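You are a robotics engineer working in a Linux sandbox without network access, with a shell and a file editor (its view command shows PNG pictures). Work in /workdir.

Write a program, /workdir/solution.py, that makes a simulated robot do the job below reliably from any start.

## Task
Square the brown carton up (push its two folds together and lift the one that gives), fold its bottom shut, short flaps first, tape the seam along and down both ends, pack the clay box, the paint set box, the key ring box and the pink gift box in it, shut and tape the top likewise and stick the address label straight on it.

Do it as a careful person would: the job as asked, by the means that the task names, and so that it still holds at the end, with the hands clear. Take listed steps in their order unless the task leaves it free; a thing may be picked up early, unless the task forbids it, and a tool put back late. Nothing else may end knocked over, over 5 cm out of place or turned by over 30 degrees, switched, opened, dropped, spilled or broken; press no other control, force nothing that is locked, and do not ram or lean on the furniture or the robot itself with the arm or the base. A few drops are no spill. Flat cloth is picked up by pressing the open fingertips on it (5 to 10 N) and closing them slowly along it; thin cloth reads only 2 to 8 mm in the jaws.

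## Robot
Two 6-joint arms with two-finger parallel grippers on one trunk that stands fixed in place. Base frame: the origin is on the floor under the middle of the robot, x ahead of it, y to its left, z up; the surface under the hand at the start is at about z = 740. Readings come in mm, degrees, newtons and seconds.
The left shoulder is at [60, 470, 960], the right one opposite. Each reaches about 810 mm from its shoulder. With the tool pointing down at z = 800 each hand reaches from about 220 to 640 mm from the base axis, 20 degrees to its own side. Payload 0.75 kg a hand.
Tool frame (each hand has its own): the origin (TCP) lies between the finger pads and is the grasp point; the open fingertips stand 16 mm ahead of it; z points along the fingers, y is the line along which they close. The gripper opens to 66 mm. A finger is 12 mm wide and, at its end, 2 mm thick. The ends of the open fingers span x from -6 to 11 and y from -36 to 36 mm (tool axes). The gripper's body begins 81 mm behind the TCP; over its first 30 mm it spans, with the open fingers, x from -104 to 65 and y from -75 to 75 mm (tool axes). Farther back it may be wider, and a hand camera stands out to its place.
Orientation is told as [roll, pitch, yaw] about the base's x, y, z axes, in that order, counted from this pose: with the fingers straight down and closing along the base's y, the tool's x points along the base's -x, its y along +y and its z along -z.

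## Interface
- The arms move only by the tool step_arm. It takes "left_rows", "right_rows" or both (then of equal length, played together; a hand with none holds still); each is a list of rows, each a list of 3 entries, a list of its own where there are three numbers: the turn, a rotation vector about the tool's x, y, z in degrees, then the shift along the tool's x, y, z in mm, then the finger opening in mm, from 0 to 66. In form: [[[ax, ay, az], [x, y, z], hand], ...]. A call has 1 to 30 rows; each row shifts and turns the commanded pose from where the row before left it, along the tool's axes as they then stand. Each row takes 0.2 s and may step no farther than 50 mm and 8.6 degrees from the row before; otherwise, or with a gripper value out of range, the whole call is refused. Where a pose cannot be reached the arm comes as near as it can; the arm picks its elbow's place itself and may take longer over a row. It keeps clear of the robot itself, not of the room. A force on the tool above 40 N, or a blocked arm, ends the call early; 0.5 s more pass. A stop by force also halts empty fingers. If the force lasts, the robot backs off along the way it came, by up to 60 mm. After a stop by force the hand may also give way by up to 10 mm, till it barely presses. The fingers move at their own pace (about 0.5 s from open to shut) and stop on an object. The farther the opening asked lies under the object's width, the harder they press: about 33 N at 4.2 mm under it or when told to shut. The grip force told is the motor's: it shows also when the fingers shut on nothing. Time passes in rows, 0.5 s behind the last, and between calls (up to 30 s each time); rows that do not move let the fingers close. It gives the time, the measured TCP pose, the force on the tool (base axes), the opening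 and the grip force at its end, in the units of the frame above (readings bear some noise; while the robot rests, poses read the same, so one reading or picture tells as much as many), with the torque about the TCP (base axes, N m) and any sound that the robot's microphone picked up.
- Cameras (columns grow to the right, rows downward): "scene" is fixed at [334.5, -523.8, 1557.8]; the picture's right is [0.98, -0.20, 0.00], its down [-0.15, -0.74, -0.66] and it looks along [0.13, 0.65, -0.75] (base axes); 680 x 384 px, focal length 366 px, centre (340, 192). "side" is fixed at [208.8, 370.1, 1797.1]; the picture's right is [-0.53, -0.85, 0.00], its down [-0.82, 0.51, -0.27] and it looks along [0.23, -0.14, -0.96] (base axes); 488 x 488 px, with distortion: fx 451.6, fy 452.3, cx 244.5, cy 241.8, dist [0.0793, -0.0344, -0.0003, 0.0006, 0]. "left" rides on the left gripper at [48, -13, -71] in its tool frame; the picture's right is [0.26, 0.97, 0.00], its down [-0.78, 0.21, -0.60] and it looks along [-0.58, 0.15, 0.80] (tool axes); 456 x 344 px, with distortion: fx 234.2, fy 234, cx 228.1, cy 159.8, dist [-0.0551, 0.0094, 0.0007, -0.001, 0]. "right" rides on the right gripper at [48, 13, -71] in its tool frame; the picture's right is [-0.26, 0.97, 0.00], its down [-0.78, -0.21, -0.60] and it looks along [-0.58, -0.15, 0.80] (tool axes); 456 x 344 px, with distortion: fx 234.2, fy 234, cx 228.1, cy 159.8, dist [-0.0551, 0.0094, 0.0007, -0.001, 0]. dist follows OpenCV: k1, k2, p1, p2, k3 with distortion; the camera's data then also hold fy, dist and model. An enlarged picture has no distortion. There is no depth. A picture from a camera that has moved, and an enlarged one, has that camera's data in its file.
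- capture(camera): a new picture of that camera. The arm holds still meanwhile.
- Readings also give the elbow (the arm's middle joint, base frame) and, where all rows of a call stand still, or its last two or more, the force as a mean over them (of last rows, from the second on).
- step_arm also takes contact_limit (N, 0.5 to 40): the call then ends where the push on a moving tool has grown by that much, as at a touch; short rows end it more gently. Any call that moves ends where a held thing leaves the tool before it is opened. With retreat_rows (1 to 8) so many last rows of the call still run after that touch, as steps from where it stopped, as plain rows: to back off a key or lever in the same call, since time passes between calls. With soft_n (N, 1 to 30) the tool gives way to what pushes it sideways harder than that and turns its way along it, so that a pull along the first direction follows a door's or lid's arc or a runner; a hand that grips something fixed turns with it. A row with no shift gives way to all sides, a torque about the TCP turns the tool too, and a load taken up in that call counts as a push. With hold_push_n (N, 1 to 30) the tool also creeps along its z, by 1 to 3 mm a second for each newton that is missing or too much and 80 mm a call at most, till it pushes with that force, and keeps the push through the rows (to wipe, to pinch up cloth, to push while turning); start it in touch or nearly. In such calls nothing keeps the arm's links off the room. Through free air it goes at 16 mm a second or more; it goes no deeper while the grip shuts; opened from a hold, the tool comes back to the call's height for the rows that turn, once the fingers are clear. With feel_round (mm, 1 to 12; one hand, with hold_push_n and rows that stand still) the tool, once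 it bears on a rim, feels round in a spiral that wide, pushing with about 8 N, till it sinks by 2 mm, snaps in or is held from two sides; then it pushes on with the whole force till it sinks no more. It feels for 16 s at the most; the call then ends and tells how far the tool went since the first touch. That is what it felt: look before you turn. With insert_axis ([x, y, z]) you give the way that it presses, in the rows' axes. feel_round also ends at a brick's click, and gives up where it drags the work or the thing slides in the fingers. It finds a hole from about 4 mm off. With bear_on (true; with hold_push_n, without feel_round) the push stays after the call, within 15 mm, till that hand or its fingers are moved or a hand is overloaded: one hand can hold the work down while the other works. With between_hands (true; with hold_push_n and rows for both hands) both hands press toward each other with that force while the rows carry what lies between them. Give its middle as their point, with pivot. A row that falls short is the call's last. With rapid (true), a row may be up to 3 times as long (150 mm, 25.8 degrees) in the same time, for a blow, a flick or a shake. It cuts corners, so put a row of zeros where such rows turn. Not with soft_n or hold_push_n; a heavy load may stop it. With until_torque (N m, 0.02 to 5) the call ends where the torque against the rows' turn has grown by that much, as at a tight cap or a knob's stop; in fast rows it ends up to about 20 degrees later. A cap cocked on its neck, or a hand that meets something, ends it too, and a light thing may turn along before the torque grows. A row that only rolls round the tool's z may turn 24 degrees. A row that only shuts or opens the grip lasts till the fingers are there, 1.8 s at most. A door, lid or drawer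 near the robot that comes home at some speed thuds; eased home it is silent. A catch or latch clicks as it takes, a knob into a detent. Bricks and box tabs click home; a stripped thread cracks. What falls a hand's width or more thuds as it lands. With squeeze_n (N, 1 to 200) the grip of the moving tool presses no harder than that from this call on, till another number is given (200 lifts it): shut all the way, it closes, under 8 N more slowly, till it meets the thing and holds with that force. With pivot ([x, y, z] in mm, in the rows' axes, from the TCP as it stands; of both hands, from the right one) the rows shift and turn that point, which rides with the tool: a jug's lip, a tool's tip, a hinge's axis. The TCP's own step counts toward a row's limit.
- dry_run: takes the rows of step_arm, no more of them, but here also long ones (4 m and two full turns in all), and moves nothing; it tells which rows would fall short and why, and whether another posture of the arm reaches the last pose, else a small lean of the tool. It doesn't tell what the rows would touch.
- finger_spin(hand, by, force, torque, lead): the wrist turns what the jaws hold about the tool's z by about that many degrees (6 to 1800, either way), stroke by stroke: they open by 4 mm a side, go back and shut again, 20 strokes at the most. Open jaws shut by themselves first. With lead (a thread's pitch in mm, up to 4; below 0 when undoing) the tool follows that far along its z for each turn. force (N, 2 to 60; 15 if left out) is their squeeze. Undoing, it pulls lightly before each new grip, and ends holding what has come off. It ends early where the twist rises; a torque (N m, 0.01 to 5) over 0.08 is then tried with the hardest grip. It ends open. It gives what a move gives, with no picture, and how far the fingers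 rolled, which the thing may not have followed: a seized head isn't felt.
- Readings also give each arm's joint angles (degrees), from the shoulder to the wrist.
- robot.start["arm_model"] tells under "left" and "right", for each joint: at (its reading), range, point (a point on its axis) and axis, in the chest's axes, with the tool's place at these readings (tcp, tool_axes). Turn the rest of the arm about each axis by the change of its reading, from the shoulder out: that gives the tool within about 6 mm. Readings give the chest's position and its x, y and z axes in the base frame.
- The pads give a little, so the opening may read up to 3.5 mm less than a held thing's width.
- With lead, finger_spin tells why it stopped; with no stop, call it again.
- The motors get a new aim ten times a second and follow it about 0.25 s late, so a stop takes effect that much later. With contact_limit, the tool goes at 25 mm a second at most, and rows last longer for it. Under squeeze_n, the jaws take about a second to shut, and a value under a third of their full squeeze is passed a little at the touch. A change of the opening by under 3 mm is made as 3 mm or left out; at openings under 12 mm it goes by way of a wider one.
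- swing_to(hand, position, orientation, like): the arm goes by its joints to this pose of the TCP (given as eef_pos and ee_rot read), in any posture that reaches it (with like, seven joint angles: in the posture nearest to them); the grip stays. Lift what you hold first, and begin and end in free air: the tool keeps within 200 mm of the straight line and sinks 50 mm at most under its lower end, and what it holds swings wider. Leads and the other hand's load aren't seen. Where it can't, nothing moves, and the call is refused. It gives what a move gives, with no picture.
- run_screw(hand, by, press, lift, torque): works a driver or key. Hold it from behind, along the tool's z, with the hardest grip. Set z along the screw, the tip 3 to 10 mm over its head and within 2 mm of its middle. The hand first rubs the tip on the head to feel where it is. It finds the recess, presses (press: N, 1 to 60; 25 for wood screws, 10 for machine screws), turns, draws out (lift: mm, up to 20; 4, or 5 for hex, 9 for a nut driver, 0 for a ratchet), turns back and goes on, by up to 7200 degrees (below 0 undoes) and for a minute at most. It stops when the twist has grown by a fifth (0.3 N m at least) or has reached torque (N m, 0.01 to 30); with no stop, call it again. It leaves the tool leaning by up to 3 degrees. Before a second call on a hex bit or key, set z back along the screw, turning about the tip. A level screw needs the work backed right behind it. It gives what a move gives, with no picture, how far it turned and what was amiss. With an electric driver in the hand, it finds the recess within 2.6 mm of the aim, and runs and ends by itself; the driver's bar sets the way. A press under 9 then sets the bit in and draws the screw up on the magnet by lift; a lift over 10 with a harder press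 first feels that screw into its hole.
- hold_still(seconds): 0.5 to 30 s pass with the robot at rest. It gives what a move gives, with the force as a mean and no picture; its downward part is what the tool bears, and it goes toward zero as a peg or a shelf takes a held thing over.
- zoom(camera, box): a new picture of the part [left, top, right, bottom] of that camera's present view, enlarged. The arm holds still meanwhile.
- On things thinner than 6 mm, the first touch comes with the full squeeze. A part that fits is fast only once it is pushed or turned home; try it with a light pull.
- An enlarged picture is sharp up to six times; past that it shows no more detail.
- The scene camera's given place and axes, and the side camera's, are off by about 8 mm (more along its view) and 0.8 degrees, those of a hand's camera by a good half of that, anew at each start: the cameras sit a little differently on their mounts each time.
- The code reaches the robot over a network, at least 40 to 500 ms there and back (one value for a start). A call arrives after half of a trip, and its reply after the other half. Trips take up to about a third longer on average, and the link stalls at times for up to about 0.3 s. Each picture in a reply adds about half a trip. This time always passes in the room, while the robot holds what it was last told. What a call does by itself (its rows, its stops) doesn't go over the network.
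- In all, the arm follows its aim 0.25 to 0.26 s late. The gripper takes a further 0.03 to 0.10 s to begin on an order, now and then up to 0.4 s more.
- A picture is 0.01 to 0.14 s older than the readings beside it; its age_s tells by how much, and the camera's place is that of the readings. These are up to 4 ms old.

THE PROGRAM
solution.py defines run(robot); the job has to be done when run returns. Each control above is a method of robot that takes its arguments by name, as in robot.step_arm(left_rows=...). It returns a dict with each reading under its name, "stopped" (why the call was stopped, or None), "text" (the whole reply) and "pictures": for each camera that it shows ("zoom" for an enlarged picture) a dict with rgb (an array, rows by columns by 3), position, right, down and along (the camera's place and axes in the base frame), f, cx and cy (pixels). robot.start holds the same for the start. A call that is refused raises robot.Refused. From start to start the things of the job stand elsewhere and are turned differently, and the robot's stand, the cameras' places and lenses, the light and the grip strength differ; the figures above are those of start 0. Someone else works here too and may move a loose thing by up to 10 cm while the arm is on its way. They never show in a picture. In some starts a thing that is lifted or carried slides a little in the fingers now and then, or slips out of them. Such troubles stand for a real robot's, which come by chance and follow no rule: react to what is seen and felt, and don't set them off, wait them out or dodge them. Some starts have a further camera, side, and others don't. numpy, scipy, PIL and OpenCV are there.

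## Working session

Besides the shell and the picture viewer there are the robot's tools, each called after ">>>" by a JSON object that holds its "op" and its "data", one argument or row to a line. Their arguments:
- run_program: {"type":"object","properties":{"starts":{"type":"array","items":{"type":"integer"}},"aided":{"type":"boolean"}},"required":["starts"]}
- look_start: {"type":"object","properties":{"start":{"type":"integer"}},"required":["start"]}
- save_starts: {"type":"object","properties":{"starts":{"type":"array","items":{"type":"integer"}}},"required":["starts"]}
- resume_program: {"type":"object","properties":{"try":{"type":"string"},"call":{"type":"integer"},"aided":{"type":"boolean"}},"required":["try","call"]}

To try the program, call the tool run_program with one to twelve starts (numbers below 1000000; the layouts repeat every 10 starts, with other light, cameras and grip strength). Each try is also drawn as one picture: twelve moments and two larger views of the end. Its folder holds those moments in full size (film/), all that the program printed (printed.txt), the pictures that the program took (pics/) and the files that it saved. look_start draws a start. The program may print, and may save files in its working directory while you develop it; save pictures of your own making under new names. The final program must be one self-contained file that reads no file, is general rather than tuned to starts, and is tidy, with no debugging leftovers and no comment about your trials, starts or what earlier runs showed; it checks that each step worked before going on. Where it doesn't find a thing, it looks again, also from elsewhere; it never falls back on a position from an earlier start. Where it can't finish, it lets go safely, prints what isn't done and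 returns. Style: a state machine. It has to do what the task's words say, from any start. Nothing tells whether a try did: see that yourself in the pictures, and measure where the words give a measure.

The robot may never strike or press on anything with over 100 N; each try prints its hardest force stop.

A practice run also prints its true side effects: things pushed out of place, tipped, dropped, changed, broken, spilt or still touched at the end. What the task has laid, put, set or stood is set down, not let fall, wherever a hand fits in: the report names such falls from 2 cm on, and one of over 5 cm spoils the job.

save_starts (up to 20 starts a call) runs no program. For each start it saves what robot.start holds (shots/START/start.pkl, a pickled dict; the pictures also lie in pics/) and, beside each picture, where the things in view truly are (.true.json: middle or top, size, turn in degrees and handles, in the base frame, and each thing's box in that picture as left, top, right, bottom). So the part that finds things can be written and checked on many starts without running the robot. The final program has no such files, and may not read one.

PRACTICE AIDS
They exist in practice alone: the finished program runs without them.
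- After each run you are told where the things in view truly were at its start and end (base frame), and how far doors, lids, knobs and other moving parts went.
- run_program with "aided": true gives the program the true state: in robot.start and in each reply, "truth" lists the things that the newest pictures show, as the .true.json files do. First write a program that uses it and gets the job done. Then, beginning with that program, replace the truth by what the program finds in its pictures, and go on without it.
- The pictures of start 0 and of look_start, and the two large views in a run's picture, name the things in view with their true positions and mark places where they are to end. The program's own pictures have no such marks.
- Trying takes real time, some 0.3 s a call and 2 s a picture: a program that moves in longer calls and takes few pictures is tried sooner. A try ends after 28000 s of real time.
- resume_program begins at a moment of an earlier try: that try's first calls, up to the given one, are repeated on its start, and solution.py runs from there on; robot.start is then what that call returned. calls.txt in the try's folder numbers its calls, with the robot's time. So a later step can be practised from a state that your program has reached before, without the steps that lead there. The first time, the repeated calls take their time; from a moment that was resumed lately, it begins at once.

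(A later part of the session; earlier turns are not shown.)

```bash
cd /workdir; grep -v "fit\|NOTE" runs/093_start13/log.txt | sed 's/ q\[[^]]*\]//g; s/ o[0-9.]* / /g' | cut -c1-120 | head -24; ls runs/093_start13/pics | head -40 | tr '\n' ' '
```

```text
142 resumed /workdir/runs/091_start13/ck_142_shut_276.6.pkl
142 STATE shut t 276.6
148    truth C[370.0, -103.0, 866.0] y-39.0 t90 fbf=-1 Bbf=-1 lbf=101 rbf=101 lw=87 Bw=92 rw=87 ftf=0
151   L1333 l e[-0.8  2.7 -1.8] F[-14  10  -4] r e[-1.7  0.2 -0.7] F[-7 -5 -2]
152        C[370.0, -103.0, 866.0] y-39.0 t90 Bbf=-1 fbf=-1 Bw=92 rbf=101 lbf=101 rw=87 lw=87 ftf=0 Btf=0
155   L1334 l e[-0.8  0.5 -0.7] F[ 16 -11   2] r e[-2.4 -1.2 -0.1] F[-6 -6 -1]
156        C[370.0, -103.0, 866.0] y-39.0 t90 Bbf=-1 fbf=-1 Bw=92 rbf=101 lbf=101 rw=87 lw=87 ftf=0 Btf=0
159   L1335 l e[ 5.   6.5 -1.1] F[-2  9  3] r e[-1.6 -1.3 -0.3] F[-10 -12   3]
160        C[371.0, -101.0, 866.0] y-39.0 t90 Bbf=11 fbf=15 Bw=92 rbf=101 lbf=101 rw=87 lw=87 Btf=1 ftf=0
163   L1335 l e[15.  15.2 -3.2] F[7 5 8] r e[-1.1 -0.  -2.6] F[-6 -7  4]
164        C[370.0, -103.0, 866.0] y-39.0 t90 Bbf=14 fbf=41 rbf=101 Bw=92 lbf=101 rw=87 lw=87 Btf=0 ftf=1
167   L1335 l e[23.1 22.2 -8.4] F[7 5 6] r e[-1.9 -1.3 -3.9] F[-1 -3  7]
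168        C[365.0, -109.0, 866.0] y-39.0 t90 Bbf=7 fbf=66 rbf=101 Bw=92 lbf=101 rw=87 lw=87 Btf=-1 ftf=4
171   L1335 l e[ 16.   16.2 -13. ] F[4 2 4] r e[-1.6 -0.2 -3.6] F[ 1 -1  7]
172        C[351.0, -128.0, 866.0] y-38.0 t90 Bbf=1 fbf=84 Bw=92 rbf=101 lbf=101 rw=87 lw=87 Btf=-1 ftf=3
175   L1335 l e[  8.   10.7 -13.2] F[4 0 4] r e[-1.3  0.4 -2. ] F[1 0 9]
176        C[347.0, -133.0, 866.0] y-38.0 t90 Bbf=1 fbf=90 Bw=92 rbf=101 lbf=101 rw=87 Btf=-1 lw=87 ftf=2
179   L1338 l e[-0.1  2.1 -4.8] F[ 0  0 -6]
180        C[347.0, -133.0, 866.0] y-38.0 t90 Bbf=1 fbf=90 rbf=101 Bw=92 lbf=101 rw=87 lw=87 Btf=-1 ftf=2
183   L1338 l e[-0.5  1.6 -4.3] F[ 1 -1 -6]
184        C[347.0, -133.0, 866.0] y-38.0 t90 fbf=90 Bbf=1 rbf=101 lbf=101 Bw=92 rw=87 lw=87 Btf=-1 ftf=2
187   L1339 l e[-2.   1.3 -4.3] F[-12   8  -5]
188        C[347.0, -133.0, 866.0] y-38.0 t90 fbf=90 rbf=101 Bbf=1 lbf=101 Bw=92 rw=87 lw=87 Btf=-1 ftf=2
198    truth C[347.0, -133.0, 866.0] y-38.0 t90 fbf=90 rbf=101 Bbf=1 lbf=101 Bw=92 rw=87 lw=87 Btf=-1 ftf=2
174_left.json 174_left.png 176_right.json 176_right.png 177_zoom.json 177_zoom.png 178_zoom.json 178_zoom.png 183_scene.json 183_scene.png 184_zoom.json 184_zoom.png 185_zoom.json 185_zoom.png 187_scene.json 187_scene.png 188_zoom.json 188_zoom.png 189_zoom.json 189_zoom.png 191_scene.json 191_scene.png 192_zoom.json 192_zoom.png 193_zoom.json 193_zoom.png 195_scene.json 195_scene.png 196_zoom.json 196_zoom.png 197_zoom.json 197_zoom.png 199_scene.json 199_scene.png 200_zoom.json 200_zoom.png 201_zoom.json 201_zoom.png 203_scene.json 203_scene.png 
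```

```bash
cd /workdir/dev; grep -n "SOFT\|SAG\|STIC\|FRIC" ctl.py | head -5; cat t64.py | head -40; grep -n "def fold_pose\|def long_pose" -A8 fold.py | head -30
```

```text
4:SAG = A(.42, .17, .11, .5, .4, .5)
5:FRICTION = A(.08, .72, .28, .08, .14, .12)
39:        return fk(s.side, s.qd-s.off-SAG*gravity(s.side, s.qd, s.load, (s.push, s.point))+FRICTION*s.way+s.bias)
def run(robot):
    g = begin(robot, '077', 'shorts'); C = A(420, -40, 860)
    def look(n, cam='side'): g.rep(n); g.snap(n, C, 480, cam=cam); g.ang()
    O, t = A(424, -43, 0), rot(Z, 140)@X; w = np.cross(t, Z); e = t; H = 843
    g.extra = [Block(O+Z*815, (227, 280, 150), np.column_stack([t, -w, Z]))]
    g.move2([(g.goal('left')[0]+Z*30+t*40+w*30,)], [(g.goal('right')[0]+Z*30-w*40,)])
    def both(al, r=50, out=0, f=0):
        lw = np.interp(al, [0, 90], [29, 42]); d = out+5.5; res = []
        for k in (1, -1):
            n = w*k; R = aim(-n*sin(lw)-(Z*cos(25)+k*e*sin(25))*cos(lw), w)
            res.append(tip(O+n*(76.75+d*cos(al)-r*sin(al))+Z*(H+r*cos(al)+d*sin(al)), R)+(0, -f*(n*cos(al)+Z*sin(al))))
        return res
    def go(ws, **kw): g.move2([x[0] for x in ws], [x[1] for x in ws], **kw)
    s = both(-72, 88, 0)
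    g.go('right', s[1][0]+Z*60, *s[1][1:3]); g.go('left', s[0][0]+Z*60, *s[0][1:3]); go([s]); look('lat', 'scene')
    go([both(-60, 65, 0, 3), both(-24, 50, 0, 6)], step=6); look('up', 'scene')
    last = -24
    for al in (20, 92):
        go([both(a, out=-2, f=9) for a in np.arange(last+4, al+1, 4)]); look(f'l{al}'); last = al
    go([both(a) for a in np.arange(85, 10, -10)]); look('rel')
    g.save('rel')
    g.extra = [carton_block(O, e, 915)]
    g.move2([(g.goal('left')[0]+w*20+Z*35,)], [(g.goal('right')[0]-w*40+Z*40,)])
    g.go('right', A(400, -400, 950), rot(Z, 170)@DOWN)
    RL = aimx(-Z*cos(35)-t*sin(35), t); P = O+t*35
    g.go('left', *tip(P+Z*935, RL), 66)
    g.move('left', tip(P+Z*905, RL), tip(P+Z*847, RL)+(66, -Z*18), step=8); look('astride')
    g.save('astride')
```

```bash
cd /workdir; ls; ls dev dev/src; wc -l dev/src/*.py
```

```text
dev
pics
runs
shots
solution.py
start0
dev:
b.sh
base.py
cal.py
ctl.py
dry.py
dry2.py
fitarm.py
fitsag.py
fitsag2.py
fitsag3.py
fold.py
geo.py
gun.py
kin.py
l.sh
mk.sh
mos.py
off.py
plan.py
s1.py
s10.py
s2.py
s3.py
s4.py
s5.py
s6.py
s7.py
s8.py
s9.py
src
t1.py
t10.py
t11.py
t12.py
t13.py
t14.py
t15.py
t16.py
t17.py
t18.py
t19.py
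t2.py
t20.py
t21.py
t22.py
t23.py
t24.py
t25.py
t26.py
t27.py
t28.py
t29.py
t3.py
t30.py
t31.py
t32.py
t33.py
t34.py
t35.py
t36.py
t37.py
t38.py
t39.py
t4.py
t40.py
t41.py
t42.py
t43.py
t44.py
t45.py
t46.py
t47.py
t48.py
t49.py
t5.py
t50.py
t51.py
t52.py
t53.py
t54.py
t55.py
t6.py
t60.py
t61.py
t62.py
t63.py
t64.py
t65.py
t66.py
t67.py
t68.py
t69.py
t7.py
t70.py
t71.py
t72.py
t73.py
t74.py
t8.py
t9.py
tt.py
u1.py
v1.py
v10.py
v11.py
v12.py
v13.py
v14.py
v15.py
v16.py
v2.py
v3.py
v4.py
v5.py
v6.py
v7.py
v8.py
v9.py
vis.py
wrap.py
wrap2.py

dev/src:
a_geo.py
b_arm.py
c_plan.py
d_see.py
e_rig.py
f_hands.py
g_job.py
z_run.py
  174 dev/src/a_geo.py
  202 dev/src/b_arm.py
  110 dev/src/c_plan.py
  358 dev/src/d_see.py
  157 dev/src/e_rig.py
   72 dev/src/f_hands.py
  280 dev/src/g_job.py
    5 dev/src/z_run.py
 1358 total
```

```bash
cd /workdir/dev/src; cat a_geo.py b_arm.py
```

```text
"""Square, shut, tape, pack and label a carton with two arms.

The job is a state machine (class Job). It stands on four layers: geometry, a controller for the soft arms,
a planner for moves through free air, and vision that fits the outlines of known shapes to the pictures.
Lengths are in mm, angles in degrees, forces in newtons; vectors are in the base frame unless said otherwise.
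"""
import math
from typing import NamedTuple

import cv2
import numpy as np
from scipy.spatial.transform import Rotation

# ---------------------------------------------------------------------------------------------------- geometry

X, Y, Z = np.eye(3)
ZERO = np.zeros(3)
DOWN = np.diag([-1., 1., -1.])
TIP = np.array([0., 0., 16.])
norm = np.linalg.norm


def vec(*values):
    return np.array(values, float)


def sin(angle):
    return math.sin(math.radians(angle))


def cos(angle):
    return math.cos(math.radians(angle))


def unit(v):
    return v / norm(v)


def heading(v):
    return math.degrees(math.atan2(v[1], v[0]))


def wrapped(angle, period=360):
    return (angle + period / 2) % period - period / 2


def from_rotvec(v):
    return cv2.Rodrigues(np.radians(np.asarray(v, float)))[0]


def rotvec(R):
    return np.degrees(Rotation.from_matrix(R).as_rotvec())


def rot(axis, angle):
    return from_rotvec(unit(axis) * angle)


def axes_zx(z, x):
    """Tool axes with z as given and x as near as may be to the given one."""
    z = unit(z)
    x = unit(x - z * (x @ z))
    return np.column_stack([x, np.cross(z, x), z])


def axes_zy(z, y):
    return axes_zx(z, np.cross(y, z))


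def leaning(way, angle):
    """Direction of fingers that point down from a hand which leans toward `way`."""
    return -Z * cos(angle) - way * sin(angle)


class Pose(NamedTuple):
    """An aim for a hand. `jaw` and `push` (the force to press with) stay as they were if left out."""
    p: np.ndarray
    R: np.ndarray
    jaw: float = None
    push: np.ndarray = None

    def shifted(self, by):
        return self._replace(p=self.p + by)

    def having(self, **changes):
        return self._replace(**changes)


def placed(point, R, jaw=None, push=None, spot=TIP):
    """The pose that brings `spot` (tool frame) to `point`."""
    return Pose(point - R @ spot, R, jaw, push)


class Block:
    def __init__(self, centre, size, yaw=0.):
        self.centre, self.half, self.R = np.asarray(centre, float), np.asarray(size, float) / 2, rot(Z, yaw)

    def distance(self, points):
        d = np.abs((points - self.centre) @ self.R) - self.half
        return norm(np.maximum(d, 0), axis=-1) + np.minimum(d.max(-1), 0)


class Trouble(Exception):
    """A step did not go as planned; the job looks again and may repeat it."""


class Stopped(Trouble):
    """The robot ended a move early."""


class Unreachable(Trouble):
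    """No posture or no free way leads to a pose."""


# -------------------------------------------------------------------------------------------------- kinematics

SIDES = LEFT, RIGHT = 'left', 'right'
OTHER = {LEFT: RIGHT, RIGHT: LEFT}
MIRROR = {LEFT: -1., RIGHT: 1.}
SHOULDER = {LEFT: vec(60, 470, 960), RIGHT: vec(60, -470, 960)}
UPPER_ARM, FOREARM, HAND, BEND = 305.9, 300., 199.8, 11.31
LIMITS = np.array([[-175, 175], [-104, 70], [2, 178], [-175, 175], [-105, 126], [-175, 175]], float)
FLANGE = np.array([[0, 0, 1], [0, 1, 0], [-1, 0, 0]], float)


def chain(side, q):
    """The six joint axes, the elbow, the wrist and the tool's axes."""
    m = MIRROR[side]
    base = from_rotvec((0, 0, m * q[0]))
    elbow = SHOULDER[side] + base @ vec(sin(q[1] + BEND), 0, cos(q[1] + BEND)) * UPPER_ARM
    fore = base @ from_rotvec((0, q[1] + q[2] - 90, 0))
    rolled = fore @ from_rotvec((m * q[3], 0, 0))
    R = rolled @ from_rotvec((0, q[4], 0)) @ from_rotvec((m * q[5], 0, 0)) @ FLANGE
    axes = np.array([m * Z, base[:, 1], base[:, 1], m * fore[:, 0], rolled[:, 1], m * R[:, 2]])
    return axes, elbow, elbow + fore[:, 0] * FOREARM, R


def forward(side, q):
    _, _, wrist, R = chain(side, q)
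    return Pose(wrist + R[:, 2] * HAND, R)


def seated(side, pose, seat, back=False):
    """The pose as it comes out with the arm's base turned and shifted by six numbers, or the way back from that."""
    R, shoulder = from_rotvec(seat[:3]), SHOULDER[side]
    if back:
        return pose.having(p=shoulder + R.T @ (pose.p - shoulder - seat[3:]), R=R.T @ pose.R)
    return pose.having(p=shoulder + seat[3:] + R @ (pose.p - shoulder), R=R @ pose.R)


def inverse(side, pose):
    """The two elbow-up postures of a pose, the wrist bent either way; none if it is out of reach."""
    m = MIRROR[side]
    w = pose.p - pose.R[:, 2] * HAND - SHOULDER[side]
    d = norm(w)
    if not 60 < d < UPPER_ARM + FOREARM - .5:
        return []
    lift = math.degrees(math.acos((UPPER_ARM ** 2 + d ** 2 - FOREARM ** 2) / (2 * UPPER_ARM * d)))
    knee = math.degrees(math.acos((UPPER_ARM ** 2 + FOREARM ** 2 - d ** 2) / (2 * UPPER_ARM * FOREARM)))
    q2, q3 = heading((w[2], norm(w[:2]))) - lift - BEND, 180 - knee + BEND
    M = (from_rotvec((0, 0, heading(w))) @ from_rotvec((0, q2 + q3 - 90, 0))).T @ pose.R @ FLANGE.T
    q5 = math.degrees(math.acos(min(1, max(-1, M[0, 0]))))
    return [vec(m * heading(w), q2, q3, m * heading((-g * M[2, 0], g * M[1, 0])), g * q5,
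                m * heading((g * M[0, 2], g * M[0, 1]))) for g in (1, -1)]


def joint_margin(q):
    return np.minimum(q - LIMITS[:, 0], LIMITS[:, 1] - q).min()


def nearest(postures, q):
    return min(postures, key=lambda other: np.abs(other - q).sum())


# ----------------------------------------------------------------------------------------------------- control

SOFTNESS = vec(.42, .17, .11, .5, .4, .5)  # degrees that a joint gives per N m
STICTION = vec(.08, .72, .28, .08, .14, .12)  # degrees that a moving joint trails its command
NO_LOAD = (0., ZERO)


class Arm:
    """One arm in true coordinates. Its commands lead the aim by what weight, push and friction will take away."""

    def __init__(self, side, reply):
        self.side = side
        self.offset = np.zeros(6)  # true joint angles less the readings
        self.seat = np.zeros(6)  # how far its base is turned and shifted
        self.load = NO_LOAD  # kg, and its centre in the tool frame
        self.spot = TIP  # where the push acts, tool frame
        self.held = np.zeros((0, 4))  # balls round what the hand carries, tool frame
        self.jaw = 66.
        self.read(reply)
        self.adopt()

    def read(self, reply):
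        self.reading = np.delete(np.array(reply[self.side + '_joint angles'], float), 2)
        self.opening = reply[self.side + '_opening']

    @property
    def q(self):
        return self.reading + self.offset

    @property
    def pose(self):
        return self.at(self.q)

    def at(self, q):
        return seated(self.side, forward(self.side, q), self.seat)

    def point(self, spot):
        return self.pose.p + self.pose.R @ spot

    def adopt(self):
        """Take the place where the arm is for its aim; its command is then known only roughly."""
        self.posture, self.way, self.bias = self.q, np.zeros(6), np.zeros(6)
        self.aim = self.pose.having(jaw=self.jaw, push=ZERO)
        self.command, self.adrift = self.lead(), True

    def torques(self):
        axes, elbow, wrist, R = chain(self.side, self.posture)
        shoulder, p = SHOULDER[self.side], wrist + R[:, 2] * HAND
        pivots = np.array([shoulder, shoulder, elbow, wrist, wrist, wrist])
        masses = ((.79, shoulder + (elbow - shoulder) * .67, 2), (.32, elbow + (wrist - elbow) * .35, 3),
                  (.41, elbow + (wrist - elbow) * .85, 4), (.665, wrist + R[:, 2] * 90.5, 6),
                  (self.load[0], p + R @ self.load[1], 6))
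        torque = -(axes * np.cross(p + R @ self.spot - pivots, self.aim.push)).sum(1)
        for mass, centre, joints in masses:
            torque[:joints] += (axes * np.cross(centre - pivots, -Z * 9.81 * mass)).sum(1)[:joints]
        return torque / 1000

    def lead(self):
        q = self.posture - self.offset - SOFTNESS * self.torques() + STICTION * self.way + self.bias
        return forward(self.side, q)

    def postures(self, pose, bent=None, margin=0):
        return [q for q in inverse(self.side, seated(self.side, pose, self.seat, back=True))
                if joint_margin(q - self.offset) > margin and (bent is None or q[4] * bent > 0)]

    def solve(self, pose, near=None):
        postures = self.postures(pose)
        if not postures:
            raise Unreachable(f'the {self.side} hand cannot reach {pose.p.round()}')
        return nearest(postures, self.posture if near is None else near)

    def check(self, path):
        q = self.posture
        for pose in path:
            q, before = self.solve(pose, q), q
            if np.abs(q - before).max() > 40:
                raise Unreachable(f'the {self.side} wrist would flip at {pose.p.round()}')

    def row(self, pose):
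        """The step_arm row that moves the aim on to this pose."""
        q = self.solve(pose)
        self.way = np.clip(self.way + (q - self.posture) / .12, -1, 1)
        self.posture, self.aim, self.jaw = q, pose, pose.jaw
        old, new = self.command, self.lead()
        turn, shift = rotvec(old.R.T @ new.R), old.R.T @ (new.p - old.p)
        turn *= min(1, 8.5 / (norm(turn) + 1e-9))
        shift *= min(1, 49.5 / (norm(shift) + 1e-9))
        self.command = Pose(old.p + old.R @ shift, old.R @ from_rotvec(turn))
        return [turn.round(4).tolist(), shift.round(3).tolist(), float(pose.jaw)]

    def line(self, poses, step, turn, start=None):
        """Poses, one a row, along straight lines through the given ones."""
        path, a = [], start or self.aim
        for b in poses:
            b = filled(b, a)
            path += between(a, b, rows_between(a, b, step, turn))
            a = b
        return path


def filled(pose, before):
    return pose.having(jaw=before.jaw if pose.jaw is None else pose.jaw,
                       push=before.push if pose.push is None else pose.push)


def rows_between(a, b, step, turn):
    return max(1, math.ceil(max(norm(b.p - a.p) / step, norm(rotvec(b.R @ a.R.T)) / turn, norm(b.push - a.push) / 5)))


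def between(a, b, rows):
    v = rotvec(b.R @ a.R.T)
    return [Pose(a.p + (b.p - a.p) * k, from_rotvec(v * k) @ a.R, b.jaw, a.push + (b.push - a.push) * k)
            for k in np.arange(1, rows + 1) / rows]


class Arms:
    """Both arms, moved through the robot's calls."""

    def __init__(self, robot):
        self.robot = robot
        self.reply = robot.start
        self.arm = {side: Arm(side, robot.start) for side in SIDES}
        self.left, self.right = self.arm[LEFT], self.arm[RIGHT]

    def call(self, name, **arguments):
        try:
            reply = getattr(self.robot, name)(**arguments)
        except self.robot.Refused as refusal:
            raise Unreachable(f'{name} was refused: {refusal}') from None
        if 'time_s' in reply:
            self.reply = reply
            for arm in self.arm.values():
                arm.read(reply)
            if reply['stopped'] or 'out of reach' in reply['text']:
                for arm in self.arm.values():
                    arm.adopt()
                raise Stopped(reply['stopped'] or 'out of reach')
        return reply

    def heard(self, sound):
        return any(sound in line.split('heard')[1] for line in self.reply['text'].split('\n') if 'heard' in line)

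    def play(self, paths, **options):
        for side, path in paths.items():
            self.arm[side].check(path)
        count = max(map(len, paths.values()))
        for first in range(0, count, 30):
            rows = range(first, min(count, first + 30))
            self.call('step_arm', **options, **{side + '_rows': [self.arm[side].row(path[min(i, len(path) - 1)])
                                                                for i in rows] for side, path in paths.items()})

    def move(self, side, *poses, step=20, turn=6, **options):
        self.play({side: self.arm[side].line(poses, step, turn)}, **options)

    def move_both(self, *pairs, step=20, turn=6, **options):
        """Both hands pass each pair of poses (left, right) at the same time."""
        paths, last = {LEFT: [], RIGHT: []}, (self.left.aim, self.right.aim)
        for pair in pairs:
            pair = [filled(b, a) for a, b in zip(last, pair)]
            rows = max(rows_between(a, b, step, turn) for a, b in zip(last, pair))
            for side, a, b in zip(SIDES, last, pair):
                paths[side] += between(a, b, rows)
            last = pair
        self.play(paths, **options)

    def shift(self, side, *shifts, **options):
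        """Move on by each shift in turn, without pushing."""
        aim = self.arm[side].aim.having(push=ZERO)
        self.move(side, *[aim.shifted(total) for total in np.cumsum(shifts, 0)], **options)

    def grip(self, side, jaw, **options):
        self.play({side: [self.arm[side].aim.having(jaw=jaw)] * 3}, **options)

    def swing(self, side, q):
        """Go by the joints to a posture. This also tells the robot the whole command anew."""
        arm = self.arm[side]
        arm.way, arm.bias = np.clip((q - arm.q) / 2, -1, 1), np.zeros(6)
        arm.posture, arm.aim = q, arm.at(q).having(jaw=arm.jaw, push=ZERO)
        arm.command = arm.lead()
        rpy = Rotation.from_matrix(arm.command.R @ DOWN).as_euler('xyz', degrees=True)
        try:
            self.call('swing_to', hand=side, position=arm.command.p.round(2).tolist(),
                      orientation=rpy.round(3).tolist(), like=np.insert(q - arm.offset, 2, 0).round(1).tolist())
        except Unreachable:
            arm.adopt()
            raise
        arm.adrift = False

    def settle(self, *sides, within=1.2):
        """Take up what is left between aim and reading while the hands are in free air."""
        for _ in range(3):
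            astray = [self.arm[side] for side in sides if norm(self.arm[side].pose.p - self.arm[side].aim.p) > within]
            if not astray:
                return
            for arm in astray:
                error = arm.posture - arm.q
                off = np.abs(error) > vec(.08, .1, .1, .25, .25, .5)
                arm.bias[off] += .8 * error[off]
                arm.way[off] = np.sign(error[off])
            self.play({arm.side: [arm.aim] for arm in astray})
```

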